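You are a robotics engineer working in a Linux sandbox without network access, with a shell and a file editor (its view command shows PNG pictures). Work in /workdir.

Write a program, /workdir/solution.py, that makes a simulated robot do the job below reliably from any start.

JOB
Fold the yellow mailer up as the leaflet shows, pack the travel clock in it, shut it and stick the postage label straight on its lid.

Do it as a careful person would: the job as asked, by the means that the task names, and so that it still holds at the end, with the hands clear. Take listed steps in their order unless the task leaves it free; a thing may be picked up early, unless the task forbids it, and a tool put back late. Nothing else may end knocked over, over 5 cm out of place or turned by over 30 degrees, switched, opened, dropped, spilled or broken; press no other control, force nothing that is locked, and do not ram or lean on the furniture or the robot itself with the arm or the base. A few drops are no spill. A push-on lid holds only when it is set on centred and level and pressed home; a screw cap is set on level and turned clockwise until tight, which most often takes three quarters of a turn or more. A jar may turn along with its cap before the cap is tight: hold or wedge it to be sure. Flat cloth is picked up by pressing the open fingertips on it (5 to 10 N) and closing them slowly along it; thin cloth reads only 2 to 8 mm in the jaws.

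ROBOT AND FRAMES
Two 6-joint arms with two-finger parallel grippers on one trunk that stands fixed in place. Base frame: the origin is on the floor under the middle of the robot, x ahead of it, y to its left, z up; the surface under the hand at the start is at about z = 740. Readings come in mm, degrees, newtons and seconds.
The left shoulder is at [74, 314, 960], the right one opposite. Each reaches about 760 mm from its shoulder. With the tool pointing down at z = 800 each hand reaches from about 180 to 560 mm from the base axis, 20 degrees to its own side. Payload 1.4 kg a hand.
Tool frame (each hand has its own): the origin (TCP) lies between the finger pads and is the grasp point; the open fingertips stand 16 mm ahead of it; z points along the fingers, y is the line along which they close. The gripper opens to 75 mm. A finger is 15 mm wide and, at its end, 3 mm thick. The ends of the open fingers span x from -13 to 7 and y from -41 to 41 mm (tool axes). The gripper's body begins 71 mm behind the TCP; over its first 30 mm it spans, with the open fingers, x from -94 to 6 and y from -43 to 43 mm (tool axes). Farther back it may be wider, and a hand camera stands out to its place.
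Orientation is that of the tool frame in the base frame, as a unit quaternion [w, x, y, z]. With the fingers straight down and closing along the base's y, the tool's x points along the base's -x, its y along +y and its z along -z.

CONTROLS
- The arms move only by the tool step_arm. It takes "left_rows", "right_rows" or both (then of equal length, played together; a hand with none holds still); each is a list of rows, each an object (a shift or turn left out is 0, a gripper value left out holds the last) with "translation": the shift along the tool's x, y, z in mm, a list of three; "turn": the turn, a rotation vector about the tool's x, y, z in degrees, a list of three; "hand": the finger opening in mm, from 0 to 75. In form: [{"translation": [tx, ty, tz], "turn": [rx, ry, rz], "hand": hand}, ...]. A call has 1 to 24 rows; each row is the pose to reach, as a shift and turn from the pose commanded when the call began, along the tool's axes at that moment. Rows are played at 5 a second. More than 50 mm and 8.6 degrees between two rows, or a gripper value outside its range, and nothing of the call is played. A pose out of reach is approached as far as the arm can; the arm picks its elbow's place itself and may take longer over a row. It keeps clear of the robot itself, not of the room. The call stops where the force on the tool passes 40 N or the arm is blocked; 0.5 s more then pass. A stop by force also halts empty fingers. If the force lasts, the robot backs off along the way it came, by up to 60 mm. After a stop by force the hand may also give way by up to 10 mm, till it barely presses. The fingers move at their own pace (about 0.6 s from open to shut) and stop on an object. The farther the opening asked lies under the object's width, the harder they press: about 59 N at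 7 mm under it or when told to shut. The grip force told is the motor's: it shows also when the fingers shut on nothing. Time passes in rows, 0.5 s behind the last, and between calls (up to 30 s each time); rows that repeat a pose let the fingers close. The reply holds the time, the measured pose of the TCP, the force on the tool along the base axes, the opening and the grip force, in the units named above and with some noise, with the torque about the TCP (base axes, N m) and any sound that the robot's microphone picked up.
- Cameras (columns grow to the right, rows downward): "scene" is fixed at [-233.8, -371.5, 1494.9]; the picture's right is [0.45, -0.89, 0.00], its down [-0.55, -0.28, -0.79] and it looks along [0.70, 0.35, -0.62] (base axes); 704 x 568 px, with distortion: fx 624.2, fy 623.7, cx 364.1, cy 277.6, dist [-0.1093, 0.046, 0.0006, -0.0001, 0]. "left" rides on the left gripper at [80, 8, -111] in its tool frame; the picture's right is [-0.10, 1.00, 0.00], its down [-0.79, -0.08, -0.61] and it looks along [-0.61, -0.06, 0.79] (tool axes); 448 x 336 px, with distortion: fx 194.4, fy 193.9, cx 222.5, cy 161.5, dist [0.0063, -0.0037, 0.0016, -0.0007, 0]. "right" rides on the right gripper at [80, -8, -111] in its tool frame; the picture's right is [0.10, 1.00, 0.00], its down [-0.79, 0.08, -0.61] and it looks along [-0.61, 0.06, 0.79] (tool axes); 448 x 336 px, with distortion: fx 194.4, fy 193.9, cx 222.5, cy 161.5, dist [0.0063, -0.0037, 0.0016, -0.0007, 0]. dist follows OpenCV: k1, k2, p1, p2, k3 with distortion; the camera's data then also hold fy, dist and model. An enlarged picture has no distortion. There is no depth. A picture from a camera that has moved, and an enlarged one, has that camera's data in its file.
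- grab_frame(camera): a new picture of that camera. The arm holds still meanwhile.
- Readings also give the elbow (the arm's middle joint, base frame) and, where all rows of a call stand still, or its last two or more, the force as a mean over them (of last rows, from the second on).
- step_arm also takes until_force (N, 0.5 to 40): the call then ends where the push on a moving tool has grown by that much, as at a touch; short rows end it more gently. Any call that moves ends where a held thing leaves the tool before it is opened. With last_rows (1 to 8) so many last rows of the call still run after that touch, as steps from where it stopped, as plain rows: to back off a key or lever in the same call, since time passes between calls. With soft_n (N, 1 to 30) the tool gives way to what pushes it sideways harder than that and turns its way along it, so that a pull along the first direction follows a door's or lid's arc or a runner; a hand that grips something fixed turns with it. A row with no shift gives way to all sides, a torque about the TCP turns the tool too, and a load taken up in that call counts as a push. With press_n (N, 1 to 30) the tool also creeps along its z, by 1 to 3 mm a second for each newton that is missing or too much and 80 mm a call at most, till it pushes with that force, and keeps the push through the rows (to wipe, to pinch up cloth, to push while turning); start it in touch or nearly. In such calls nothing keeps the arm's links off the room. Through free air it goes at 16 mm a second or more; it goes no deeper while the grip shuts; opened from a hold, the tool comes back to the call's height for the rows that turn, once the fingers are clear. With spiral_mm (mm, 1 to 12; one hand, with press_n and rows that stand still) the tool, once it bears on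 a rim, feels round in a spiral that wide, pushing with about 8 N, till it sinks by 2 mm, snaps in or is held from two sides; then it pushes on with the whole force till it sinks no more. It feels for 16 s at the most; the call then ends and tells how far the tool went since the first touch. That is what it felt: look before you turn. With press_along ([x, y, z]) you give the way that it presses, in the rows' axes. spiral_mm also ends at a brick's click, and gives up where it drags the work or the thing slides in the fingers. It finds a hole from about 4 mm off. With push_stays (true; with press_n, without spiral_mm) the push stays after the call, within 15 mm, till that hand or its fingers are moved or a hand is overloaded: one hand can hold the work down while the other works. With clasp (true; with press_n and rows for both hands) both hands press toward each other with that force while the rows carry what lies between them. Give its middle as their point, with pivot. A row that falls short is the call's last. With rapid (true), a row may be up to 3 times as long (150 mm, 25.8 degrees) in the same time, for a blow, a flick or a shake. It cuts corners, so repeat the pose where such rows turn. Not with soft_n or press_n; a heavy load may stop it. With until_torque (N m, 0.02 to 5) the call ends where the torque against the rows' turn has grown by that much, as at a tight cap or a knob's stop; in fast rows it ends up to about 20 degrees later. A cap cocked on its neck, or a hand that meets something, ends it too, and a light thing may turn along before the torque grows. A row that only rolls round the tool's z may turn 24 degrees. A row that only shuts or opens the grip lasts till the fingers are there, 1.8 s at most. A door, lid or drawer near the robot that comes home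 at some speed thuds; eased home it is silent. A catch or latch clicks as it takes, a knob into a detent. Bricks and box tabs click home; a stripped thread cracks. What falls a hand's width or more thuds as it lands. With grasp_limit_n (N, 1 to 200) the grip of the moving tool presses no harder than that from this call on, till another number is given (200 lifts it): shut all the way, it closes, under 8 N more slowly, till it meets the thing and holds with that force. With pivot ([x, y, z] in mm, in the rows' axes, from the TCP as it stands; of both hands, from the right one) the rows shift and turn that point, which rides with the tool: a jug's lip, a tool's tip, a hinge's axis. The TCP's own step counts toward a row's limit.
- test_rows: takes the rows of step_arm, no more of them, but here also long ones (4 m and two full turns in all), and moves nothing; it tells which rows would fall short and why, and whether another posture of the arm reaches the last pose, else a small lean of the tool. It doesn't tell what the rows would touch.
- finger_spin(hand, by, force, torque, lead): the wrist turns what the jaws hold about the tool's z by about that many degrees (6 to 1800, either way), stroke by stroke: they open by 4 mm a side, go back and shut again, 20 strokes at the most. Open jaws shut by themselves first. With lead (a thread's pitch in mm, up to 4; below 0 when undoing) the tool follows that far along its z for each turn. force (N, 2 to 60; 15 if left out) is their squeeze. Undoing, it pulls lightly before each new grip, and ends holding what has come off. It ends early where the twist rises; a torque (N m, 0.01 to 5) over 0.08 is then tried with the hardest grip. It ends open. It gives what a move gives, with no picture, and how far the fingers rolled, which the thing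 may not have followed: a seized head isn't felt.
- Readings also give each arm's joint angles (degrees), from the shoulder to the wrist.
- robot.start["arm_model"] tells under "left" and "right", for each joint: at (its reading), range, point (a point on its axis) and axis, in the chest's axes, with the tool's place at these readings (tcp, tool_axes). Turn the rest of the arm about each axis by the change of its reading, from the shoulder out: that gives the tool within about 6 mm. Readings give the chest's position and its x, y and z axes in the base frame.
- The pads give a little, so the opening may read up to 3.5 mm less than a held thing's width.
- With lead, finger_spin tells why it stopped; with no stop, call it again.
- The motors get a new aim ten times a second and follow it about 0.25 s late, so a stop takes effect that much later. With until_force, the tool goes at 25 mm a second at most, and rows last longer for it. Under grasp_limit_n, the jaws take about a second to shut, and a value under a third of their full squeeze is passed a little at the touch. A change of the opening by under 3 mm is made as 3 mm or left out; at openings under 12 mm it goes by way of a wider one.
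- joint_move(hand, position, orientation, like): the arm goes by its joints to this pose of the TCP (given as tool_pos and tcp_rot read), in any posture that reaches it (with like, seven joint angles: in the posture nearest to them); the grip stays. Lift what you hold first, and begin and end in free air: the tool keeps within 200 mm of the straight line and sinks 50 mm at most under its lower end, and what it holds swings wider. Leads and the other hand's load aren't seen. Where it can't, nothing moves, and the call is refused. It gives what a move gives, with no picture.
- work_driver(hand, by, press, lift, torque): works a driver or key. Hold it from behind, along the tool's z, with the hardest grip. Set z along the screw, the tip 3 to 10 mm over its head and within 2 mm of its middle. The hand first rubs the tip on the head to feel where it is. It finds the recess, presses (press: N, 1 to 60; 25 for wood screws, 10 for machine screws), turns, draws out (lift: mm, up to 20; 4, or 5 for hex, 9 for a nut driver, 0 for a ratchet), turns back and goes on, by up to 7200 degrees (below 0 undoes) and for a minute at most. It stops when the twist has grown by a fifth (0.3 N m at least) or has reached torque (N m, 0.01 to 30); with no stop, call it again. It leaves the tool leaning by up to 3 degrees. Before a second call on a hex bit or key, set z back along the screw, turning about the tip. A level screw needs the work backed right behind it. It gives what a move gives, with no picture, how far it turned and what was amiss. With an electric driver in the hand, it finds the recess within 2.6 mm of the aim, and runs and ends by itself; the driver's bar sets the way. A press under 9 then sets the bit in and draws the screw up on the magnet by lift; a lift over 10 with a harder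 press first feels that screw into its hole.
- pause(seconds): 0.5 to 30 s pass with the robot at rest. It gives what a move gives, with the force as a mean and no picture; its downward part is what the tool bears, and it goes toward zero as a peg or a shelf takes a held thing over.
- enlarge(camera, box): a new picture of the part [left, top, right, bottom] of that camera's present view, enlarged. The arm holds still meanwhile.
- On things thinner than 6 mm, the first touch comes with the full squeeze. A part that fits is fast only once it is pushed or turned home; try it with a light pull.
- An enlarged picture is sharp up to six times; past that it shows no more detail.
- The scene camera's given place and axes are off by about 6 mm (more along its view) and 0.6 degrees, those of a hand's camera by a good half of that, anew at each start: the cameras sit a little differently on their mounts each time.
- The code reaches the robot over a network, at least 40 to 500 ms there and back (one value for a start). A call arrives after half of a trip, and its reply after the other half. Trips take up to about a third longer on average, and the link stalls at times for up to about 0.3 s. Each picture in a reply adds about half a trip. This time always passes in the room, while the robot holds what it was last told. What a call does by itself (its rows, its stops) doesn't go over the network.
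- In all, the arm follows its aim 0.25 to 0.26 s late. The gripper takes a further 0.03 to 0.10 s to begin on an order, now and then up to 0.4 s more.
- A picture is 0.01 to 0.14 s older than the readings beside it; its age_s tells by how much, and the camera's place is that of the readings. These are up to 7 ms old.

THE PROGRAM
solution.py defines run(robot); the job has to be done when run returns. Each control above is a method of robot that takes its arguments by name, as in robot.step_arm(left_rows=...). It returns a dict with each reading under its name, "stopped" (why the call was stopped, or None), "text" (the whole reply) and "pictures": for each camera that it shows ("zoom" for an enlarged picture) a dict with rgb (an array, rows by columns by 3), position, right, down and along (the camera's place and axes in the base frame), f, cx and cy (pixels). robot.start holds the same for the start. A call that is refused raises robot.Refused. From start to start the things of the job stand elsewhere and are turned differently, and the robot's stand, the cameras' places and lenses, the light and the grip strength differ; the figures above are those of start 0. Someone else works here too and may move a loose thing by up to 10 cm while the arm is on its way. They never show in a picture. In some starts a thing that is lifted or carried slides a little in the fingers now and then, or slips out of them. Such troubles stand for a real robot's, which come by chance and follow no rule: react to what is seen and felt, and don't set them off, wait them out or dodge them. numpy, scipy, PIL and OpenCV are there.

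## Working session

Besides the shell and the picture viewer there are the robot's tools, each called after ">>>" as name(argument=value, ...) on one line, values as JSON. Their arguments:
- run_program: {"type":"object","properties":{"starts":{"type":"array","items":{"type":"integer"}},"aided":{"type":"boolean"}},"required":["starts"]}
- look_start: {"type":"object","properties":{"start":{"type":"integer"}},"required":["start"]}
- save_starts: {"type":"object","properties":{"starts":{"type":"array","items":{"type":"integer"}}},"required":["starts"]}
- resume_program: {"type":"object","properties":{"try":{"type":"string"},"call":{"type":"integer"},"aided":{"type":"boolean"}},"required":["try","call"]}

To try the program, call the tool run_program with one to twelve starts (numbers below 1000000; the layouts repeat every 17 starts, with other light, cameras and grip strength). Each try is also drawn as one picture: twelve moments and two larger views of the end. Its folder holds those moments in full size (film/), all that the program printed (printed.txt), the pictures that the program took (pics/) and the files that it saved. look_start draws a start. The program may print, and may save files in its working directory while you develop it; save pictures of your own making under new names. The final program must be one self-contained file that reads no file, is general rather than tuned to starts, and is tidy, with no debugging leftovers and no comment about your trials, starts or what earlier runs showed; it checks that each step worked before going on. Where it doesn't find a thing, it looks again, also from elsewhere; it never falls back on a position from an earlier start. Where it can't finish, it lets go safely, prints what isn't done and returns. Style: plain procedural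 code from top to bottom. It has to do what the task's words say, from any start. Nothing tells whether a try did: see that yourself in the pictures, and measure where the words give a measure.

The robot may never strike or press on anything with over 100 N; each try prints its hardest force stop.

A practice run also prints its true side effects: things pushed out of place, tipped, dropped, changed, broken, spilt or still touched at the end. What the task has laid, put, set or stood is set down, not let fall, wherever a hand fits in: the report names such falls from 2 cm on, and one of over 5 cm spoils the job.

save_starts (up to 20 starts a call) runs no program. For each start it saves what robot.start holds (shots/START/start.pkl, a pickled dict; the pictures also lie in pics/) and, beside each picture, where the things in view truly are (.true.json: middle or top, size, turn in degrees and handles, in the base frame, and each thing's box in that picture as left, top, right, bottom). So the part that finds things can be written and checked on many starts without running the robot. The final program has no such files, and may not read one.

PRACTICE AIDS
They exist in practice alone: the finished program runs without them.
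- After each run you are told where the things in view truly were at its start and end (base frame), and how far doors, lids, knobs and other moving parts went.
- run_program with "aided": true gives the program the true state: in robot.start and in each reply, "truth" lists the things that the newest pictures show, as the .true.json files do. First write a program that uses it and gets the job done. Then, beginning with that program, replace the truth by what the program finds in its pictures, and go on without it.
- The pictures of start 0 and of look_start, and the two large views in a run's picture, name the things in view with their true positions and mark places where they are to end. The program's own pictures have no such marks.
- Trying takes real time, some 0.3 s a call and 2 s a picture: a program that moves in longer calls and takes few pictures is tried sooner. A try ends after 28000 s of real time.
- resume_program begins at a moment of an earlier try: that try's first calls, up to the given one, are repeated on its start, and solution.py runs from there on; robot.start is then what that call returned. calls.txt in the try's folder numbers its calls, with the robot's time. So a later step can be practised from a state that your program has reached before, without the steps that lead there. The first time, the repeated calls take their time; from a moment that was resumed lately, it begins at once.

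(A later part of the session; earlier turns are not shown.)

>>> run_program(starts=[0,1,7,9,10,12], aided=true)

```text
start 0: the program ran to its end; ended at 309 s after 209 calls; force stops 0; side effects: none; picture: runs/076_start0/film.png
truly, at the start (base frame, mm): yellow mailer middle [297.0, 98.0, 741.0], turned -72.0 degrees; travel clock middle [406.0, 403.0, 752.0], turned -163.0 degrees; yellow mailer inside top [300.0, 99.0, 743.0], turned -72.0 degrees; postage label middle [423.0, -301.0, 815.0], turned -68.0 degrees; letter box door of flat 8 middle [242.0, -546.0, 1007.0], turned to 0.0 degrees (shut 0.0, open 88.0); letter flap of flat 8 middle [242.0, -546.0, 1040.0], turned to -0.0 degrees (shut 0.0, open 80.0); letter box door of flat 7 middle [512.0, -546.0, 1007.0], turned to 0.0 degrees (shut 0.0, open 88.0); letter flap of flat 7 middle [512.0, -546.0, 1040.0], turned to -0.0 degrees (shut 0.0, open 80.0); label feeder middle [461.0, -285.0, 777.0], turned -68.0 degrees; yellow mailer left inner wall middle [246.0, 256.0, 741.0], turned to 0.0 degrees (shut 90.0, open 0.0); yellow mailer left wall top middle [254.0, 231.0, 741.0], turned to -0.0 degrees (shut 90.0, open 0.0); yellow mailer left outer wall middle [262.0, 205.0, 741.0], turned to -0.0 degrees (shut 90.0, open 0.0); yellow mailer left back ear middle [335.0, 222.0, 741.0], turned to 0.0 degrees (shut 90.0, open 0.0); yellow mailer left front ear middle [193.0, 177.0, 741.0], turned to -0.0 degrees (shut 90.0, open 0.0); yellow mailer left lid wing middle [412.0, 233.0, 741.0], turned to 0.0 degrees (shut 90.0, open 0.0); yellow mailer right inner wall middle [347.0, -61.0, 741.0], turned to 0.0 degrees (shut 90.0, open 0.0)
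truly, at the end (base frame, mm): yellow mailer middle [275.0, 107.0, 741.0], turned -82.0 degrees; travel clock middle [406.0, 403.0, 752.0], turned -163.0 degrees; yellow mailer inside top [279.0, 107.0, 743.0], turned -82.0 degrees; postage label middle [423.0, -301.0, 815.0], turned -68.0 degrees; yellow mailer left lid wing middle [349.0, 209.0, 834.0], turned to 37.4 degrees (shut 90.0, open 0.0); yellow mailer tuck flap middle [403.0, 125.0, 891.0], turned to 0.1 degrees (shut 90.0, open 0.0); yellow mailer left back ear middle [321.0, 221.0, 761.0], turned to -1.0 degrees (shut 90.0, open 0.0); yellow mailer left inner wall middle [251.0, 271.0, 742.0], turned to 0.2 degrees (shut 90.0, open 0.0); yellow mailer left wall top middle [255.0, 245.0, 742.0], turned to -0.2 degrees (shut 90.0, open 0.0); yellow mailer lid middle [371.0, 120.0, 829.0], turned to -0.3 degrees (shut 90.0, open 0.0); yellow mailer left outer wall middle [259.0, 218.0, 742.0], turned to 0.3 degrees (shut 90.0, open 0.0); label feeder middle [461.0, -285.0, 777.0], turned -68.0 degrees; yellow mailer left front ear middle [189.0, 202.0, 751.0], turned to 0.0 degrees (shut 90.0, open 0.0); yellow mailer right inner wall middle [299.0, -58.0, 742.0], turned to 0.1 degrees (shut 90.0, open 0.0); yellow mailer back wall middle [337.0, 116.0, 763.0], turned to 62.9 degrees (shut 90.0, open 0.0); yellow mailer right lid wing middle [384.0, 27.0, 830.0], turned to 1.4 degrees (shut 90.0, open 0.0)
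truly, parts that move: letter box door of flat 8 turns from 0 (shut) to 88 (open) degrees: 0 at the start, 0 to 0 on the way, 0 at the end; letter flap of flat 8 turns from 0 (shut) to 80 (open) degrees: -0 at the start, -0 to -0 on the way, -0 at the end; letter box door of flat 7 turns from 0 (shut) to 88 (open) degrees: 0 at the start, 0 to 0 on the way, 0 at the end; letter flap of flat 7 turns from 0 (shut) to 80 (open) degrees: -0 at the start, -0 to -0 on the way, -0 at the end; yellow mailer left inner wall turns from 90 (shut) to 0 (open) degrees: 0 at the start, 0 to 0.2 on the way, 0.2 at the end; yellow mailer left wall top turns from 90 (shut) to 0 (open) degrees: -0 at the start, -0.2 to -0 on the way, -0.2 at the end; yellow mailer left outer wall turns from 90 (shut) to 0 (open) degrees: -0 at the start, -0.1 to 1.1 on the way, 0.3 at the end; yellow mailer left back ear turns from 90 (shut) to 0 (open) degrees: 0 at the start, -6.8 to 0 on the way, -1 at the end
Stopped: an arm was held up. Not done: raising the front and back walls, closing the side walls, packing the clock, shutting the lid, sticking on the label.

start 1: the program crashed; ended at 380 s after 236 calls; force stops 0; side effects: none; picture: runs/076_start1/film.png
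truly, at the start (base frame, mm): yellow mailer middle [463.0, -58.0, 741.0], turned -99.0 degrees; travel clock middle [441.0, 301.0, 752.0], turned 20.0 degrees; yellow mailer inside top [467.0, -59.0, 743.0], turned -99.0 degrees; postage label middle [548.0, -281.0, 815.0], turned -116.0 degrees; letter box door of flat 8 middle [342.0, -596.0, 1007.0], turned to 0.0 degrees (shut 0.0, open 88.0); letter flap of flat 8 middle [342.0, -596.0, 1040.0], turned to -0.0 degrees (shut 0.0, open 80.0); letter box door of flat 6 middle [342.0, -596.0, 1132.0], turned to 0.0 degrees (shut 0.0, open 88.0); letter flap of flat 6 middle [342.0, -596.0, 1165.0], turned to -0.0 degrees (shut 0.0, open 80.0); yellow mailer left front ear middle [407.0, 60.0, 741.0], turned to -0.0 degrees (shut 90.0, open 0.0); letter box lock of flat 7 middle [512.0, -610.0, 990.0], turned to 0.0 degrees (shut 0.0, open 90.0); yellow mailer front wall middle [388.0, -46.0, 741.0], turned to 0.0 degrees (shut 90.0, open 0.0); yellow mailer left outer wall middle [481.0, 53.0, 741.0], turned to -0.0 degrees (shut 90.0, open 0.0); yellow mailer left wall top middle [485.0, 80.0, 741.0], turned to -0.0 degrees (shut 90.0, open 0.0); letter box lock of flat 5 middle [512.0, -610.0, 1115.0], turned to 0.0 degrees (shut 0.0, open 90.0); yellow mailer left inner wall middle [490.0, 106.0, 741.0], turned to 0.0 degrees (shut 90.0, open 0.0); yellow mailer right front ear middle [372.0, -152.0, 741.0], turned to -0.0 degrees (shut 90.0, open 0.0)
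truly, at the end (base frame, mm): yellow mailer middle [292.0, 120.0, 741.0], turned -79.0 degrees; travel clock middle [441.0, 301.0, 752.0], turned 20.0 degrees; yellow mailer inside top [296.0, 120.0, 743.0], turned -79.0 degrees; postage label middle [548.0, -281.0, 815.0], turned -116.0 degrees; yellow mailer left front ear middle [201.0, 211.0, 751.0], turned to 0.0 degrees (shut 90.0, open 0.0); yellow mailer left outer wall middle [271.0, 230.0, 742.0], turned to 0.1 degrees (shut 90.0, open 0.0); yellow mailer front wall middle [220.0, 106.0, 752.0], turned to 25.3 degrees (shut 90.0, open 0.0); yellow mailer left wall top middle [266.0, 257.0, 742.0], turned to -0.1 degrees (shut 90.0, open 0.0); yellow mailer left back ear middle [329.0, 235.0, 763.0], turned to -0.9 degrees (shut 90.0, open 0.0); yellow mailer left inner wall middle [261.0, 283.0, 742.0], turned to 0.1 degrees (shut 90.0, open 0.0); yellow mailer back wall middle [349.0, 130.0, 765.0], turned to 73.9 degrees (shut 90.0, open 0.0); yellow mailer left lid wing middle [342.0, 220.0, 840.0], turned to 43.3 degrees (shut 90.0, open 0.0); yellow mailer lid middle [369.0, 134.0, 836.0], turned to -0.2 degrees (shut 90.0, open 0.0); yellow mailer right front ear middle [241.0, 1.0, 751.0], turned to 0.2 degrees (shut 90.0, open 0.0); yellow mailer right outer wall middle [313.0, 9.0, 742.0], turned to 0.1 degrees (shut 90.0, open 0.0); yellow mailer tuck flap middle [389.0, 138.0, 903.0], turned to 0.2 degrees (shut 90.0, open 0.0)
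truly, parts that move: letter box door of flat 8 turns from 0 (shut) to 88 (open) degrees: 0 at the start, 0 to 0 on the way, 0 at the end; letter flap of flat 8 turns from 0 (shut) to 80 (open) degrees: -0 at the start, -0 to -0 on the way, -0 at the end; letter box door of flat 6 turns from 0 (shut) to 88 (open) degrees: 0 at the start, 0 to 0 on the way, 0 at the end; letter flap of flat 6 turns from 0 (shut) to 80 (open) degrees: -0 at the start, -0 to -0 on the way, -0 at the end; yellow mailer left front ear turns from 90 (shut) to 0 (open) degrees: -0 at the start, -0 to -0 on the way, 0 at the end; letter box lock of flat 7 turns from 0 (shut) to 90 (open) degrees: 0 at the start, 0 to 0 on the way, 0 at the end; yellow mailer front wall turns from 90 (shut) to 0 (open) degrees: 0 at the start, 0 to 53 on the way, 25.3 at the end; yellow mailer left outer wall turns from 90 (shut) to 0 (open) degrees: -0 at the start, -0 to 1.6 on the way, 0.1 at the end
Stopped: an arm was held up. Not done: raising the front and back walls, closing the side walls, packing the clock, shutting the lid, sticking on the label.
Traceback (most recent call last):
  File "solution.py", line 2021, in full
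    main(spy)
    ~~~~^^^^^
  File "solution.py", line 1763, in run
    let_go()
    ~~~~~~^^
  File "solution.py", line 1747, in let_go
    S['reply'] = S['robot'].joint_move(hand=side, position=S['cmd'][side][:3, 3].tolist(), like=S['reply'][side + '_joint angles'],
                 ~~~~~~~~~~~~~~~~~~~~~^^^^^^^^^^^^^^^^^^^^^^^^^^^^^^^^^^^^^^^^^^^^^^^^^^^^^^^^^^^^^^^^^^^^^^^^^^^^^^^^^^^^^^^^^^^^^
  File "solution.py", line 1794, in call
    r = getattr(self.robot, name)(**kw)
Refused: it found no way there; nothing moved

start 7: the program ran to its end; ended at 362 s after 218 calls; force stops 0; side effects: none; picture: runs/076_start7/film.png
truly, at the start (base frame, mm): yellow mailer middle [334.0, 7.0, 741.0], turned 6.0 degrees; travel clock middle [397.0, 360.0, 752.0], turned 127.0 degrees; yellow mailer inside top [334.0, 11.0, 743.0], turned 6.0 degrees; postage label middle [414.0, -267.0, 815.0], turned -68.0 degrees; yellow mailer front wall middle [342.0, -68.0, 741.0], turned to 0.0 degrees (shut 90.0, open 0.0); yellow mailer left front ear middle [235.0, -78.0, 741.0], turned to -0.0 degrees (shut 90.0, open 0.0); yellow mailer left outer wall middle [222.0, -4.0, 741.0], turned to -0.0 degrees (shut 90.0, open 0.0); yellow mailer right front ear middle [448.0, -56.0, 741.0], turned to -0.0 degrees (shut 90.0, open 0.0); yellow mailer lid middle [319.0, 156.0, 741.0], turned to -0.0 degrees (shut 90.0, open 0.0); yellow mailer left wall top middle [195.0, -7.0, 741.0], turned to -0.0 degrees (shut 90.0, open 0.0); label feeder middle [452.0, -252.0, 777.0], turned -68.0 degrees; yellow mailer back wall middle [327.0, 82.0, 741.0], turned to -0.0 degrees (shut 90.0, open 0.0); yellow mailer left lid wing middle [225.0, 147.0, 741.0],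 turned to 0.0 degrees (shut 90.0, open 0.0); yellow mailer tuck flap middle [312.0, 226.0, 741.0], turned to 0.0 degrees (shut 90.0, open 0.0); yellow mailer left inner wall middle [169.0, -10.0, 741.0], turned to -0.0 degrees (shut 90.0, open 0.0); yellow mailer right outer wall middle [446.0, 18.0, 741.0], turned to -0.0 degrees (shut 90.0, open 0.0)
truly, at the end (base frame, mm): yellow mailer middle [295.0, 124.0, 741.0], turned -83.0 degrees; travel clock middle [397.0, 360.0, 752.0], turned 127.0 degrees; yellow mailer inside top [299.0, 124.0, 743.0], turned -83.0 degrees; postage label middle [414.0, -267.0, 815.0], turned -68.0 degrees; yellow mailer left lid wing middle [353.0, 220.0, 840.0], turned to 44.9 degrees (shut 90.0, open 0.0); yellow mailer tuck flap middle [394.0, 135.0, 902.0], turned to 0.2 degrees (shut 90.0, open 0.0); yellow mailer left back ear middle [340.0, 237.0, 763.0], turned to -0.8 degrees (shut 90.0, open 0.0); yellow mailer left inner wall middle [276.0, 289.0, 742.0], turned to 0.1 degrees (shut 90.0, open 0.0); yellow mailer left wall top middle [279.0, 263.0, 742.0], turned to -0.1 degrees (shut 90.0, open 0.0); yellow mailer lid middle [374.0, 133.0, 835.0], turned to -0.2 degrees (shut 90.0, open 0.0); yellow mailer left outer wall middle [282.0, 236.0, 742.0], turned to 0.1 degrees (shut 90.0, open 0.0); label feeder middle [452.0, -252.0, 777.0], turned -68.0 degrees; yellow mailer left front ear middle [211.0, 222.0, 751.0], turned to 0.0 degrees (shut 90.0, open 0.0); yellow mailer back wall middle [353.0, 131.0, 765.0], turned to 73.2 degrees (shut 90.0, open 0.0); yellow mailer right inner wall middle [314.0, -41.0, 742.0], turned to 0.0 degrees (shut 90.0, open 0.0); yellow mailer right lid wing middle [385.0, 40.0,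 836.0], turned to 1.4 degrees (shut 90.0, open 0.0)
truly, parts that move: yellow mailer front wall turns from 90 (shut) to 0 (open) degrees: 0 at the start, 0 to 53.2 on the way, 25.2 at the end; yellow mailer left front ear turns from 90 (shut) to 0 (open) degrees: -0 at the start, -0 to -0 on the way, 0 at the end; yellow mailer left outer wall turns from 90 (shut) to 0 (open) degrees: -0 at the start, -0 to 1.1 on the way, 0.1 at the end; yellow mailer right front ear turns from 90 (shut) to 0 (open) degrees: -0 at the start, -0 to 0.3 on the way, 0.3 at the end; yellow mailer lid turns from 90 (shut) to 0 (open) degrees: -0 at the start, -2.1 to 14.5 on the way, -0.2 at the end; yellow mailer left wall top turns from 90 (shut) to 0 (open) degrees: -0 at the start, -0.1 to -0 on the way, -0.1 at the end; yellow mailer back wall turns from 90 (shut) to 0 (open) degrees: -0 at the start, -0 to 82.6 on the way, 73.2 at the end; yellow mailer left lid wing turns from 90 (shut) to 0 (open) degrees: 0 at the start, 0 to 95.2 on the way, 44.9 at the end
Stopped: an arm was held up. Not done: raising the front and back walls, closing the side walls, packing the clock, shutting the lid, sticking on the label.

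start 9: the program ran to its end; ended at 731 s after 364 calls; force stops 0; side effects: none; picture: runs/076_start9/film.png
truly, at the start (base frame, mm): yellow mailer middle [428.0, -49.0, 741.0], turned -89.0 degrees; travel clock middle [496.0, 345.0, 752.0], turned 95.0 degrees; yellow mailer inside top [432.0, -49.0, 743.0], turned -89.0 degrees; postage label middle [583.0, -326.0, 815.0], turned -109.0 degrees; letter box lock of flat 8 middle [292.0, -610.0, 990.0], turned to 0.0 degrees (shut 0.0, open 90.0); letter box door of flat 8 middle [392.0, -596.0, 1007.0], turned to 0.0 degrees (shut 0.0, open 88.0); letter flap of flat 8 middle [392.0, -596.0, 1040.0], turned to -0.0 degrees (shut 0.0, open 80.0); yellow mailer left front ear middle [351.0, 56.0, 741.0], turned to -0.0 degrees (shut 90.0, open 0.0); yellow mailer left inner wall middle [424.0, 117.0, 741.0], turned to 0.0 degrees (shut 90.0, open 0.0); yellow mailer left wall top middle [425.0, 91.0, 741.0], turned to -0.0 degrees (shut 90.0, open 0.0); yellow mailer left outer wall middle [425.0, 64.0, 741.0], turned to -0.0 degrees (shut 90.0, open 0.0); yellow mailer front wall middle [353.0, -51.0, 741.0], turned to 0.0 degrees (shut 90.0, open 0.0); yellow mailer left back ear middle [499.0, 60.0, 741.0], turned to 0.0 degrees (shut 90.0, open 0.0); yellow mailer back wall middle [503.0, -47.0, 741.0], turned to -0.0 degrees (shut 90.0, open 0.0); yellow mailer left lid wing middle [576.0, 49.0, 741.0], turned to 0.0 degrees (shut 90.0, open 0.0); yellow mailer right front ear middle [356.0, -158.0, 741.0], turned to -0.0 degrees (shut 90.0, open 0.0)
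truly, at the end (base frame, mm): yellow mailer middle [393.0, 38.0, 741.0], turned -89.0 degrees; travel clock middle [496.0, 345.0, 752.0], turned 95.0 degrees; yellow mailer inside top [397.0, 38.0, 743.0], turned -89.0 degrees; postage label middle [583.0, -326.0, 815.0], turned -109.0 degrees; yellow mailer left lid wing middle [441.0, 133.0, 841.0], turned to 0.4 degrees (shut 90.0, open 0.0); yellow mailer right lid wing middle [444.0, -55.0, 841.0], turned to 1.4 degrees (shut 90.0, open 0.0); yellow mailer right inner wall middle [395.0, -128.0, 742.0], turned to 0.0 degrees (shut 90.0, open 0.0); yellow mailer left wall top middle [391.0, 123.0, 790.0], turned to 78.5 degrees (shut 90.0, open 0.0); yellow mailer right wall top middle [395.0, -102.0, 742.0], turned to 0.2 degrees (shut 90.0, open 0.0); yellow mailer right front ear middle [364.0, -49.0, 765.0], turned to 84.4 degrees (shut 90.0, open 0.0); yellow mailer left outer wall middle [391.0, 127.0, 766.0], turned to 89.5 degrees (shut 90.0, open 0.0); yellow mailer left inner wall middle [391.0, 120.0, 768.0], turned to 100.4 degrees (shut 90.0, open 0.0); yellow mailer right outer wall middle [394.0, -74.0, 742.0], turned to 0.6 degrees (shut 90.0, open 0.0); yellow mailer tuck flap middle [439.0, 39.0, 910.0], turned to 1.0 degrees (shut 90.0, open 0.0); yellow mailer right back ear middle [424.0, -50.0, 765.0], turned to 80.8 degrees (shut 90.0, open 0.0); yellow mailer lid middle [443.0, 39.0, 839.0], turned to 4.3 degrees (shut 90.0, open 0.0)
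truly, parts that move: letter box lock of flat 8 turns from 0 (shut) to 90 (open) degrees: 0 at the start, 0 to 0 on the way, 0 at the end; letter box door of flat 8 turns from 0 (shut) to 88 (open) degrees: 0 at the start, 0 to 0 on the way, 0 at the end; letter flap of flat 8 turns from 0 (shut) to 80 (open) degrees: -0 at the start, -0 to -0 on the way, -0 at the end; yellow mailer left front ear turns from 90 (shut) to 0 (open) degrees: -0 at the start, -2.4 to 142.8 on the way, 89.4 at the end; yellow mailer left inner wall turns from 90 (shut) to 0 (open) degrees: 0 at the start, 0 to 120.2 on the way, 100.4 at the end; yellow mailer left wall top turns from 90 (shut) to 0 (open) degrees: -0 at the start, -0.1 to 81.4 on the way, 78.5 at the end; yellow mailer left outer wall turns from 90 (shut) to 0 (open) degrees: -0 at the start, -0 to 92.7 on the way, 89.5 at the end; yellow mailer front wall turns from 90 (shut) to 0 (open) degrees: 0 at the start, 0 to 135.6 on the way, 88.3 at the end
Stopped: these parts would not stay folded: right outer. Not done: closing the side walls, packing the clock, shutting the lid, sticking on the label.

start 10: the program crashed; ended at 471 s after 245 calls; force stops 0; side effects: none; picture: runs/076_start10/film.png
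truly, at the start (base frame, mm): yellow mailer middle [270.0, 215.0, 741.0], turned -96.0 degrees; travel clock middle [319.0, 456.0, 752.0], turned 26.0 degrees; yellow mailer inside top [274.0, 215.0, 743.0], turned -96.0 degrees; postage label middle [411.0, -120.0, 815.0], turned -87.0 degrees; yellow mailer right inner wall middle [252.0, 50.0, 741.0], turned to 0.0 degrees (shut 90.0, open 0.0); yellow mailer left wall top middle [285.0, 354.0, 741.0], turned to -0.0 degrees (shut 90.0, open 0.0); yellow mailer left outer wall middle [282.0, 327.0, 741.0], turned to -0.0 degrees (shut 90.0, open 0.0); yellow mailer left front ear middle [208.0, 329.0, 741.0], turned to -0.0 degrees (shut 90.0, open 0.0); yellow mailer left inner wall middle [288.0, 381.0, 741.0], turned to 0.0 degrees (shut 90.0, open 0.0); yellow mailer right wall top middle [255.0, 76.0, 741.0], turned to 0.0 degrees (shut 90.0, open 0.0); yellow mailer right outer wall middle [258.0, 103.0, 741.0], turned to -0.0 degrees (shut 90.0, open 0.0); yellow mailer right back ear middle [332.0, 101.0, 741.0], turned to 0.0 degrees (shut 90.0, open 0.0); yellow mailer left back ear middle [355.0, 314.0, 741.0], turned to 0.0 degrees (shut 90.0, open 0.0); yellow mailer front wall middle [195.0, 223.0, 741.0], turned to 0.0 degrees (shut 90.0, open 0.0); yellow mailer right front ear middle [185.0, 117.0, 741.0], turned to -0.0 degrees (shut 90.0, open 0.0); yellow mailer right lid wing middle [410.0, 106.0, 741.0], turned to 0.0 degrees (shut 90.0, open 0.0)
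truly, at the end (base frame, mm): yellow mailer middle [290.0, 224.0, 741.0], turned -79.0 degrees; travel clock middle [481.0, 457.0, 752.0], turned 27.0 degrees; yellow mailer inside top [294.0, 225.0, 743.0], turned -79.0 degrees; postage label middle [411.0, -120.0, 815.0], turned -87.0 degrees; yellow mailer left outer wall middle [269.0, 334.0, 742.0], turned to 0.1 degrees (shut 90.0, open 0.0); yellow mailer left front ear middle [199.0, 315.0, 751.0], turned to 0.0 degrees (shut 90.0, open 0.0); yellow mailer left wall top middle [264.0, 361.0, 742.0], turned to -0.1 degrees (shut 90.0, open 0.0); yellow mailer left back ear middle [331.0, 341.0, 762.0], turned to -0.8 degrees (shut 90.0, open 0.0); yellow mailer front wall middle [218.0, 210.0, 751.0], turned to 24.9 degrees (shut 90.0, open 0.0); yellow mailer left inner wall middle [258.0, 387.0, 742.0], turned to 0.1 degrees (shut 90.0, open 0.0); yellow mailer back wall middle [351.0, 236.0, 763.0], turned to 62.9 degrees (shut 90.0, open 0.0); yellow mailer left lid wing middle [358.0, 329.0, 835.0], turned to 38.3 degrees (shut 90.0, open 0.0); yellow mailer lid middle [384.0, 242.0, 829.0], turned to 0.8 degrees (shut 90.0, open 0.0); yellow mailer tuck flap middle [414.0, 248.0, 892.0], turned to 0.1 degrees (shut 90.0, open 0.0); yellow mailer right outer wall middle [311.0, 113.0, 742.0], turned to 0.1 degrees (shut 90.0, open 0.0); yellow mailer right front ear middle [240.0, 105.0, 751.0], turned to 0.2 degrees (shut 90.0, open 0.0)
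truly, parts that move: yellow mailer right inner wall turns from 90 (shut) to 0 (open) degrees: 0 at the start, 0 to 0.1 on the way, 0.1 at the end; yellow mailer left wall top turns from 90 (shut) to 0 (open) degrees: -0 at the start, -0.1 to 0.1 on the way, -0.1 at the end; yellow mailer left outer wall turns from 90 (shut) to 0 (open) degrees: -0 at the start, -0 to 0.9 on the way, 0.1 at the end; yellow mailer left front ear turns from 90 (shut) to 0 (open) degrees: -0 at the start, -0 to -0 on the way, 0 at the end; yellow mailer left inner wall turns from 90 (shut) to 0 (open) degrees: 0 at the start, 0 to 0.1 on the way, 0.1 at the end; yellow mailer right wall top turns from 90 (shut) to 0 (open) degrees: 0 at the start, 0 to 0.2 on the way, 0.2 at the end; yellow mailer right outer wall turns from 90 (shut) to 0 (open) degrees: -0 at the start, -0 to 2.5 on the way, 0.1 at the end; yellow mailer right back ear turns from 90 (shut) to 0 (open) degrees: 0 at the start, -6.8 to 1 on the way, -0.8 at the end
Stopped: an arm was held up. Not done: raising the front and back walls, closing the side walls, packing the clock, shutting the lid, sticking on the label.
Traceback (most recent call last):
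  File "solution.py", line 2021, in full
    main(spy)
    ~~~~^^^^^
  File "solution.py", line 1763, in run
    let_go()
    ~~~~~~^^
  File "solution.py", line 1747, in let_go
    S['reply'] = S['robot'].joint_move(hand=side, position=S['cmd'][side][:3, 3].tolist(), like=S['reply'][side + '_joint angles'],
                 ~~~~~~~~~~~~~~~~~~~~~^^^^^^^^^^^^^^^^^^^^^^^^^^^^^^^^^^^^^^^^^^^^^^^^^^^^^^^^^^^^^^^^^^^^^^^^^^^^^^^^^^^^^^^^^^^^^
  File "solution.py", line 1794, in call
    r = getattr(self.robot, name)(**kw)
Refused: it found no way there; nothing moved

start 12: the program ran to its end; ended at 722 s after 394 calls; force stops 0; side effects: none; picture: runs/076_start12/film.png
truly, at the start (base frame, mm): yellow mailer middle [368.0, -20.0, 741.0], turned -113.0 degrees; travel clock middle [423.0, 353.0, 752.0], turned 50.0 degrees; yellow mailer inside top [371.0, -22.0, 743.0], turned -113.0 degrees; postage label middle [492.0, -296.0, 815.0], turned -70.0 degrees; yellow mailer right outer wall middle [324.0, -124.0, 741.0], turned to -0.0 degrees (shut 90.0, open 0.0); yellow mailer right wall top middle [313.0, -149.0, 741.0], turned to 0.0 degrees (shut 90.0, open 0.0); yellow mailer right front ear middle [258.0, -90.0, 741.0], turned to -0.0 degrees (shut 90.0, open 0.0); yellow mailer right inner wall middle [303.0, -173.0, 741.0], turned to 0.0 degrees (shut 90.0, open 0.0); yellow mailer right back ear middle [394.0, -148.0, 741.0], turned to 0.0 degrees (shut 90.0, open 0.0); yellow mailer left front ear middle [341.0, 107.0, 741.0], turned to -0.0 degrees (shut 90.0, open 0.0); yellow mailer front wall middle [299.0, 9.0, 741.0], turned to 0.0 degrees (shut 90.0, open 0.0); yellow mailer back wall middle [438.0, -50.0, 741.0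], turned to -0.0 degrees (shut 90.0, open 0.0); yellow mailer right lid wing middle [470.0, -165.0, 741.0], turned to 0.0 degrees (shut 90.0, open 0.0); yellow mailer left outer wall middle [412.0, 84.0, 741.0], turned to -0.0 degrees (shut 90.0, open 0.0); yellow mailer left wall top middle [422.0, 109.0, 741.0], turned to -0.0 degrees (shut 90.0, open 0.0); yellow mailer left inner wall middle [433.0, 133.0, 741.0], turned to 0.0 degrees (shut 90.0, open 0.0)
truly, at the end (base frame, mm): yellow mailer middle [389.0, 47.0, 741.0], turned -89.0 degrees; travel clock middle [423.0, 353.0, 752.0], turned 50.0 degrees; yellow mailer inside top [393.0, 47.0, 743.0], turned -89.0 degrees; postage label middle [492.0, -296.0, 815.0], turned -70.0 degrees; yellow mailer left lid wing middle [442.0, 142.0, 841.0], turned to 0.2 degrees (shut 90.0, open 0.0); yellow mailer right lid wing middle [446.0, -46.0, 841.0], turned to -1.3 degrees (shut 90.0, open 0.0); yellow mailer left wall top middle [387.0, 132.0, 790.0], turned to 83.8 degrees (shut 90.0, open 0.0); yellow mailer right inner wall middle [391.0, -119.0, 742.0], turned to 0.0 degrees (shut 90.0, open 0.0); yellow mailer right wall top middle [391.0, -93.0, 742.0], turned to 0.1 degrees (shut 90.0, open 0.0); yellow mailer left outer wall middle [387.0, 135.0, 766.0], turned to 89.4 degrees (shut 90.0, open 0.0); yellow mailer right front ear middle [360.0, -41.0, 764.0], turned to 83.4 degrees (shut 90.0, open 0.0); yellow mailer left inner wall middle [387.0, 128.0, 767.0], turned to 95.3 degrees (shut 90.0, open 0.0); yellow mailer right outer wall middle [390.0, -66.0, 742.0], turned to 0.4 degrees (shut 90.0, open 0.0); yellow mailer right back ear middle [420.0, -41.0, 765.0], turned to 80.6 degrees (shut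 90.0, open 0.0); yellow mailer tuck flap middle [447.0, 48.0, 910.0], turned to 0.4 degrees (shut 90.0, open 0.0); label feeder middle [530.0, -282.0, 777.0], turned -70.0 degrees
truly, parts that move: yellow mailer right outer wall turns from 90 (shut) to 0 (open) degrees: -0 at the start, -0 to 2.5 on the way, 0.4 at the end; yellow mailer right wall top turns from 90 (shut) to 0 (open) degrees: 0 at the start, 0 to 0.2 on the way, 0.1 at the end; yellow mailer right front ear turns from 90 (shut) to 0 (open) degrees: -0 at the start, -1.7 to 140.6 on the way, 83.4 at the end; yellow mailer right inner wall turns from 90 (shut) to 0 (open) degrees: 0 at the start, 0 to 0.1 on the way, 0 at the end; yellow mailer right back ear turns from 90 (shut) to 0 (open) degrees: 0 at the start, -6.8 to 135.7 on the way, 80.6 at the end; yellow mailer left front ear turns from 90 (shut) to 0 (open) degrees: -0 at the start, -1.7 to 139 on the way, 89.4 at the end; yellow mailer front wall turns from 90 (shut) to 0 (open) degrees: 0 at the start, 0 to 135.1 on the way, 90.2 at the end; yellow mailer back wall turns from 90 (shut) to 0 (open) degrees: -0 at the start, -0 to 88.8 on the way, 88.4 at the end
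Stopped: these parts would not stay folded: right outer. Not done: closing the side walls, packing the clock, shutting the lid, sticking on the label.
```

```bash
cd /workdir && sed -n '/== raise_wing/,$p' runs/076_start7/notes.txt | cut -c1-190 | head -90
```

```text
== raise_wing 123 
#124 t187 L(-114 27 126) e(0 0 0) f(0 0 0) o75.0 R(112 27 127) e(-1 1 0) f(0 0 0) o74.8  |  
  fit 0.99 s0.000 d(-0 1 -0.0) lw=47/48
== inspect 126 
#127 t191 L(-125 151 94) e(0 0 0) f(0 0 0) o75.0 R(60 -60 90) e(0 0 0) f(0 0 0) o74.8  |  
#128 t192 L(-85 150 10) e(1 -2 -2) f(-1 0 1) o22.4  |  
#129 t194 L(-84 150 10) e(1 -2 -2) f(-1 0 1) o2.0  M 321 47 742 y-88 t0 |  
#130 t196 L(-84 150 10) e(1 -1 -1) f(0 0 0) o2.0 R(79 -104 90) e(0 0 0) f(0 0 0) o74.8  M 366 64 742 y-90 t0 |  
#131 t197 R(31 -71 12) e(1 -1 1) f(-1 0 -1) o14.4  |  
#132 t199 R(36 -73 -1) e(6 -3 -4) f(-1 0 -20) o14.4  |  
#133 t204 L(-87 59 171) e(-1 -68 71) f(0 -2 0) o2.0  M 345 64 783 y-90 t54 | F=53 B=2 L=-2 ro=2 
#134 t206 L(-87 126 97) e(-1 0 -2) f(0 0 1) o2.0  M 361 64 764 y-90 t25 | F=25 L=0 
#135 t209 R(29 -70 54) e(-1 0 1) f(0 0 0) o14.4  |  
#136 t210 L(-86 151 10) e(0 -1 -1) f(0 0 0) o2.0  M 367 63 742 y-90 t0 |  
#137 t212  |  
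#138 t214 R(-1 4 10) e(-1 -1 -1) f(0 0 0) o50.2  |  
#139 t216 R(3 1 0) e(3 -4 -3) f(0 0 -16) o50.2  M 367 63 741 y-90 t0 |  
#140 t221 L(-85 80 96) e(1 0 -2) f(-1 -3 2) o2.0  M 366 64 741 y-90 t0 | B=68 
#141 t223 L(-87 129 62) e(-1 -1 -2) f(0 0 0) o2.0  | B=33 
#142 t224 L(-87 131 65) e(-1 1 0) f(0 0 0) o22.0  |  
#143 t225 L(-125 107 99) e(0 1 -1) f(-1 -1 1) o22.0  |  
#144 t228 R(0 5 93) e(0 0 0) f(0 0 0) o50.2  |  
#145 t229 L(-125 108 150) e(0 1 0) f(-1 -1 0) o22.0  |  
== break_creases 145 
#146 t231 L(-114 26 127) e(0 0 0) f(0 0 0) o75.0 R(116 25 125) e(2 -2 -2) f(0 0 0) o75.0  |  
  fit 0.93 s0.002 d(1 1 0.3) F=23/25 B=32/32
== inspect 148 
#149 t237 L(-180 1 91) e(0 1 1) f(0 0 -1) o75.0 R(111 183 106) e(0 -2 1) f(0 0 0) o75.0  |  
#150 t238 L(-171 0 12) e(1 0 1) f(0 0 0) o70.0  |  
#151 t240 L(-174 -2 0) e(-2 -2 -3) f(0 0 -23) o70.0  M 366 64 742 y-90 t0 |  
#152 t242 R(86 185 51) e(0 0 1) f(0 0 0) o0.0  |  
#153 t245 R(85 59 121) e(-1 3 8) f(-1 -2 -3) o0.0  | B=83 L=9 
#154 t248 R(84 -38 63) e(-2 2 3) f(0 -1 -3) o0.0  | L=14 lbe=-2 ro=0 rbe=-2 rw=4 
#155 t264  | L=12 lbe=-7 rbe=-7 
#156 t267 R(138 106 104) e(-2 0 1) f(0 0 0) o0.0  | L=1 lbe=-1 rbe=-1 rw=2 
#157 t269 L(-171 0 73) e(1 0 0) f(0 0 0) o70.0  M 366 63 742 y-90 t0 |  
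== set_back_wall 157 
#158 t271 L(-112 -42 128) e(1 1 1) f(0 0 -1) o75.0 R(113 -44 127) e(-1 0 1) f(0 0 0) o75.0  |  
  fit 0.99 s0.000 d(-0 -0 0.0) B=82/83
== inspect 160 
#161 t275 L(-100 -37 89) e(0 -2 -1) f(0 0 1) o75.0 R(91 -71 89) e(1 -1 -1) f(0 0 1) o75.0  |  
#162 t277 L(-42 11 12) e(0 0 1) f(0 0 0) o14.0  |  
#163 t279 L(-47 4 -2) e(-5 -7 -5) f(0 0 -24) o14.0  M 365 63 741 y-90 t0 | B=80 
#164 t281 R(40 -92 33) e(-5 1 17) f(-13 11 -19) o40.0  |   right hand out of reach, approached as far as the arm can: row 6 (row 6: the arm would meet the robot's body; short by 19.0 mm and 
STOPPED None row 6: the arm would meet the robot's body; short by 19.0 mm and 2.0 deg
#165 t282 L(-47 -2 -3) e(0 -6 -1) f(0 1 -1) o38.8 R(40 -92 33) e(0 0 0) f(1 -1 1) o40.0  M 366 64 741 y-90 t0 |  
#166 t284 R(41 -92 31) e(1 0 -2) f(1 -1 2) o65.0  |  
#167 t285 L(-79 -28 4) e(-18 -27 -30) f(0 0 16) o39.2  M 341 92 741 y-88 t0 | B=78 
#168 t286 L(-81 -30 4) e(-20 -29 -30) f(1 1 15) o39.0 R(58 -100 65) e(2 1 -1) f(0 0 1) o65.0  M 339 94 741 y-88 t0 |  
#169 t288 L(-82 -36 115) e(-21 -35 -57) f(5 7 21) o39.0  M 336 95 741 y-87 t0 |  
#170 t290 R(57 -99 173) e(1 2 -1) f(1 -1 1) o65.0  |  
#171 t292 L(-259 -87 233) e(1 -17 6) f(6 5 -17) o75.0  |  
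#172 t295 R(284 -73 226) e(0 0 -1) f(0 0 1) o75.0  |  
#175 t299 L(-113 -43 127) e(1 1 0) f(0 0 0) o75.0 R(113 -44 126) e(0 -1 0) f(0 0 0) o75.0  |  
  fit 0.99 s0.000 d(-32 -30 2.3) B=77/77
== inspect 177 
#178 t303 L(-100 -35 90) e(0 0 0) f(0 0 0) o75.0 R(90 -71 89) e(0 -1 -1) f(0 0 0) o75.0  |  
#179 t304 L(-41 12 10) e(1 1 -1) f(-1 -1 2) o14.0  |  
#180 t306 L(-47 5 -1) e(-5 -6 -4) f(0 -1 -24) o14.0  |  
#181 t308 R(43 -77 63) e(-2 15 46) f(-34 30 -47) o40.0  |  !rslab=151 right hand out of reach, approached as far as the arm can: row 5 (row 5: the arm would meet the robot's body; short by 1
STOPPED None row 5: the arm would meet the robot's body; short by 16.0 mm and 3.0 deg
#182 t310 L(-50 11 -1) e(-3 6 1) f(1 -1 0) o38.4 R(43 -78 62) e(1 -1 -1) f(1 -1 2) o40.0  M 335 95 741 y-87 t0 | lw=46 
#183 t311 R(43 -78 61) e(0 -1 -2) f(2 -1 2) o65.0  |  
#184 t312 L(-89 -41 5) e(-29 -42 -29) f(3 3 13) o38.8  M 296 120 741 y-84 t0 | B=74 
#185 t314 L(-91 -42 5) e(-31 -43 -29) f(4 3 12) o38.8 R(59 -87 93) e(0 -1 -2) f(2 -1 2) o65.0  M 295 121 741 y-84 t0 |  
#186 t315 L(-78 -34 125) e(-18 -34 -47) f(5 6 20) o38.8  M 293 122 741 y-83 t0 |  
#187 t317 R(59 -86 172) e(1 0 -3) f(1 -1 1) o65.0  |  
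#188 t319 L(-229 -50 223) e(0 -19 -4) f(8 6 -7) o74.8  |  
#189 t322 R(314 -56 223) e(0 0 -4) f(0 -1 3) o75.0  |  
#192 t326 L(-113 -43 126) e(0 0 0) f(0 0 0) o74.8 R(114 -45 127) e(1 -2 0) f(0 0 0) o75.0  |  
  fit 0.99 s0.000 d(-29 -42 4.2)
== inspect 194 
#195 t330 L(-99 -33 92) e(1 2 2) f(0 0 -1) o74.8 R(89 -70 90) e(-1 0 0) f(0 0 0) o75.0  |  
#196 t332 L(-43 11 11) e(-1 0 0) f(0 0 0) o14.0  |  
#197 t334 L(-48 4 -1) e(-6 -7 -4) f(1 0 -26) o14.0  M 293 123 741 y-83 t0 |  !lslab=137 left hand out of reach, approached as far as the arm can: row 6 (row 6: the arm would meet the robot's
STOPPED None row 6: the arm would meet the robot's body; short by 15.0 mm and 3.0 deg
#198 t335 L(-47 -3 0) e(1 -7 0) f(1 2 -4) o38.8 R(90 -70 91) e(0 0 0) f(1 0 2) o75.0  M 294 123 741 y-83 t0 |  
#199 t336 R(90 -72 87) e(0 -2 -3) f(1 0 2) o75.0  |  
#200 t337 L(-47 -3 0) e(14 -3 -35) f(-44 -21 101) o38.8  |   left hand out of reach, approached as far as the arm can: row 1 (row 1: the arm would meet the robot's body; short by 14.0 mm and
STOPPED None row 1: the arm would meet the robot's body; short by 14.0 mm and 2.0 deg
#201 t339 L(-47 -3 0) e(0 0 0) f(1 1 -4) o38.8 R(104 -72 124) e(-1 -2 -1) f(1 0 1) o75.0  |  
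#202 t340 L(-47 -3 0) e(0 0 -172) f(-131 -71 296) o39.0  |   left hand out of reach, approached as far as the arm can: row 1 (row 1: the arm would meet the robot's body; short by 36.0 mm and
STOPPED None row 1: the arm would meet the robot's body; short by 36.0 mm and 4.0 deg
#203 t341 L(-47 -4 0) e(0 0 0) f(1 1 -4) o39.0 R(105 -72 171) e(0 -2 -2) f(1 0 1) o75.0  |  
#204 t342 L(-43 -16 3) e(155 -42 -224) f(-194 -64 368) o74.4  M 294 124 741 y-83 t0 |   left hand out of reach, approached as far as the arm can: row 1 (row 1: the arm would meet the robot's
STOPPED None row 1: the arm would meet the robot's body; short by 21.0 mm and 5.0 deg
#205 t346 L(-43 -16 3) e(0 0 0) f(0 0 1) o74.4 R(341 -38 224) e(0 1 -3) f(0 0 2) o75.0  M 295 124 741 y-83 t0 |  
#208 t349 L(-73 -35 37) e(41 8 -90) f(-93 -42 241) o75.0 R(251 -32 193) e(137 11 66) f(-15 23 -56) o75.0  |  !lslab=158 left hand out of reach, approached as far as the arm can: row 3 (row 3
STOPPED None row 3: the arm would meet the robot's body; short by 10.0 mm and 2.0 deg
#209 t350 L(-74 -34 38) e(-1 2 1) f(1 0 -3) o75.0 R(251 -32 193) e(0 0 0) f(0 0 0) o75.0  |  !lslab=151
```

```bash
cd /workdir && sed -n '/== lock_side_wall/,$p' runs/076_start12/notes.txt | cut -c1-190 | head -40; echo; grep -B14 '== raise_side_wall left' runs/076_start12/notes.txt | cut -c1-190
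```

```text
== lock_side_wall left 287 
#288 t577 L(-112 -44 129) e(2 0 2) f(0 0 -1) o74.9 R(113 -43 129) e(-1 0 2) f(0 0 -1) o74.9  |  
  fit 0.93 s0.000 d(9 -3 -0.7) F=90/91 B=90/88 lo=90/89 lt=90/84 li=90/95 lfe=90/89 lbe=90/89 rfe=69/84
== inspect 290 
#291 t579 L(-121 -42 128) e(1 0 2) f(0 0 -1) o74.9 R(160 -24 109) e(0 1 -1) f(0 0 1) o74.9  |  
#292 t581 L(-45 -12 11) e(0 0 0) f(0 0 0) o24.5  |  
#293 t583 L(-49 2 6) e(-4 14 3) f(1 -1 -20) o24.5  |   the left forearm leant on something, up to 14 N stops so far: 1 stopped in row 6 (left hand): the arm was blocked (forearm on something
STOPPED stopped in row 6 (left hand): the arm was blocked (forearm on something outside); the commanded pose is now the measured one None
#294 t584 L(-50 3 6) e(-1 1 0) f(0 0 0) o49.2 R(160 -24 109) e(0 0 0) f(0 0 0) o74.9  M 384 34 742 y-90 t0 |   stops so far: 1
#295 t586 R(160 -25 109) e(1 0 0) f(0 0 0) o74.9  |   stops so far: 1
#296 t587 L(-65 -9 36) e(-3 -8 -7) f(-1 0 2) o49.4  M 382 37 741 y-89 t0 |   stops so far: 1
#297 t588 R(167 -30 148) e(1 1 1) f(0 0 0) o74.9  |   stops so far: 1
#298 t590 L(-62 -3 168) e(0 -1 -4) f(0 1 1) o49.4  |   stops so far: 1
#299 t591 R(167 -30 172) e(1 0 0) f(0 0 0) o74.9  |   stops so far: 1
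#300 t593 L(-281 -89 230) e(-1 0 3) f(1 2 -3) o74.9  |   stops so far: 1
#301 t595 R(263 -86 225) e(0 0 -2) f(0 0 1) o74.9  |   stops so far: 1
#304 t598 L(-113 -43 127) e(1 1 1) f(0 0 0) o74.9 R(113 -44 128) e(0 -1 1) f(0 0 -1) o74.9  |   stops so far: 1
  fit 0.95 s0.000 d(-1 -3 2.3) lw=-3/0 rfe=69/84
== inspect 306 
#307 t602 L(-164 -21 134) e(1 -1 -1) f(0 0 0) o74.9 R(46 -53 85) e(1 -1 0) f(0 0 0) o29.5  |   stops so far: 1
#308 t604 R(44 -52 35) e(-1 0 0) f(0 0 0) o2.4  M 383 37 742 y-89 t0 |   stops so far: 1
#309 t605 R(35 -45 35) e(-1 -1 0) f(0 0 0) o2.4  M 392 44 742 y-91 t0 |   stops so far: 1
#310 t608 L(-156 -36 134) e(1 -1 -1) f(0 0 0) o74.9 R(70 -54 79) e(2 -2 -1) f(0 0 0) o30.5  M 392 44 741 y-91 t0 |   stops so far: 1
== slide_box 310 
#311 t610 L(-114 -44 127) e(-1 -1 1) f(0 0 -1) o74.9 R(114 -44 127) e(1 -1 0) f(0 0 0) o74.9  |   stops so far: 1
  fit 0.95 s0.000 d(1 2 -0.2) rfe=70/84
== inspect 313 
#314 t612 L(-115 -46 127) e(-1 -1 0) f(0 0 -1) o74.9 R(159 -26 109) e(-1 -1 -1) f(1 0 1) o74.9  |   stops so far: 1
#315 t614 L(-44 -12 11) e(1 0 0) f(0 0 0) o24.0  |   stops so far: 1
#316 t616 L(-50 8 6) e(-5 20 3) f(1 -2 -19) o24.0  |   the left forearm leant on something, up to 14 N stops so far: 2 stopped in row 6 (left hand): the arm was blocked (forearm on something
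STOPPED stopped in row 6 (left hand): the arm was blocked (forearm on something outside); the commanded pose is now the measured one None
#317 t618 L(-51 6 6) e(-1 -1 0) f(0 0 0) o49.0 R(159 -26 109) e(0 0 0) f(0 0 0) o74.9  M 392 43 741 y-90 t0 |   stops so far: 2
#318 t619 R(159 -26 109) e(0 0 0) f(0 0 0) o74.9  |   stops so far: 2
#319 t620 L(-65 -7 37) e(-3 -11 -6) f(0 1 1) o49.2  M 391 46 741 y-89 t0 |   stops so far: 2
#320 t621 R(164 -31 148) e(-1 1 1) f(0 0 -1) o74.9  |   stops so far: 2
#321 t623 L(-63 0 167) e(-1 -3 -5) f(0 1 1) o49.2  |   stops so far: 2
#322 t624 R(164 -32 171) e(0 0 0) f(0 0 0) o74.9  |   stops so far: 2
#323 t627 L(-272 -98 229) e(0 -2 3) f(1 2 -2) o74.9  |   stops so far: 2
#324 t628 R(270 -95 226) e(-1 -1 -1) f(0 0 1) o74.9  |   stops so far: 2
#327 t632 L(-113 -44 127) e(1 -1 1) f(0 1 -1) o74.9 R(112 -44 127) e(-1 -1 1) f(0 0 0) o74.9  |   stops so far: 2

#215 t433 L(-114 -44 126) e(-1 -1 -1) f(0 0 0) o74.9 R(112 -43 127) e(-1 0 0) f(0 0 0) o74.9  |  
  fit 0.98 s0.000 d(-2 -0 0.3) rfe=69/70 rbe=77/81
== inspect 217 
#218 t436 L(-160 -25 111) e(0 0 1) f(0 0 -1) o74.9  |  
#219 t439 R(46 -12 13) e(1 0 2) f(-1 1 -2) o24.0  |  
#220 t440 R(51 -14 0) e(6 -2 -3) f(-1 0 -20) o24.0  |  
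#221 t443 L(-183 -4 12) e(1 -1 0) f(0 0 0) o40.1  |  
#222 t445 L(-171 -4 4) e(4 -1 1) f(4 0 -3) o40.3  |  
#223 t448 L(-169 1 12) e(5 1 3) f(4 0 -1) o40.3  | lo=3 
#224 t452 L(-123 -5 87) e(-61 -5 -9) f(0 -1 3) o40.1  | lo=48 lt=10 li=8 
#225 t455 L(-60 -1 95) e(3 -1 -1) f(1 -1 0) o40.1  | lo=90 lfe=89 lbe=89 
#226 t458 L(-178 -1 62) e(-1 -1 -1) f(0 0 -1) o40.1  | lo=42 lt=1 li=1 lfe=83 lbe=81 
#227 t459 L(-178 1 123) e(-1 1 0) f(0 0 0) o40.1  |  
#228 t461 R(45 -10 73) e(0 2 0) f(0 0 0) o24.0  |  
== raise_side_wall left 228 
```

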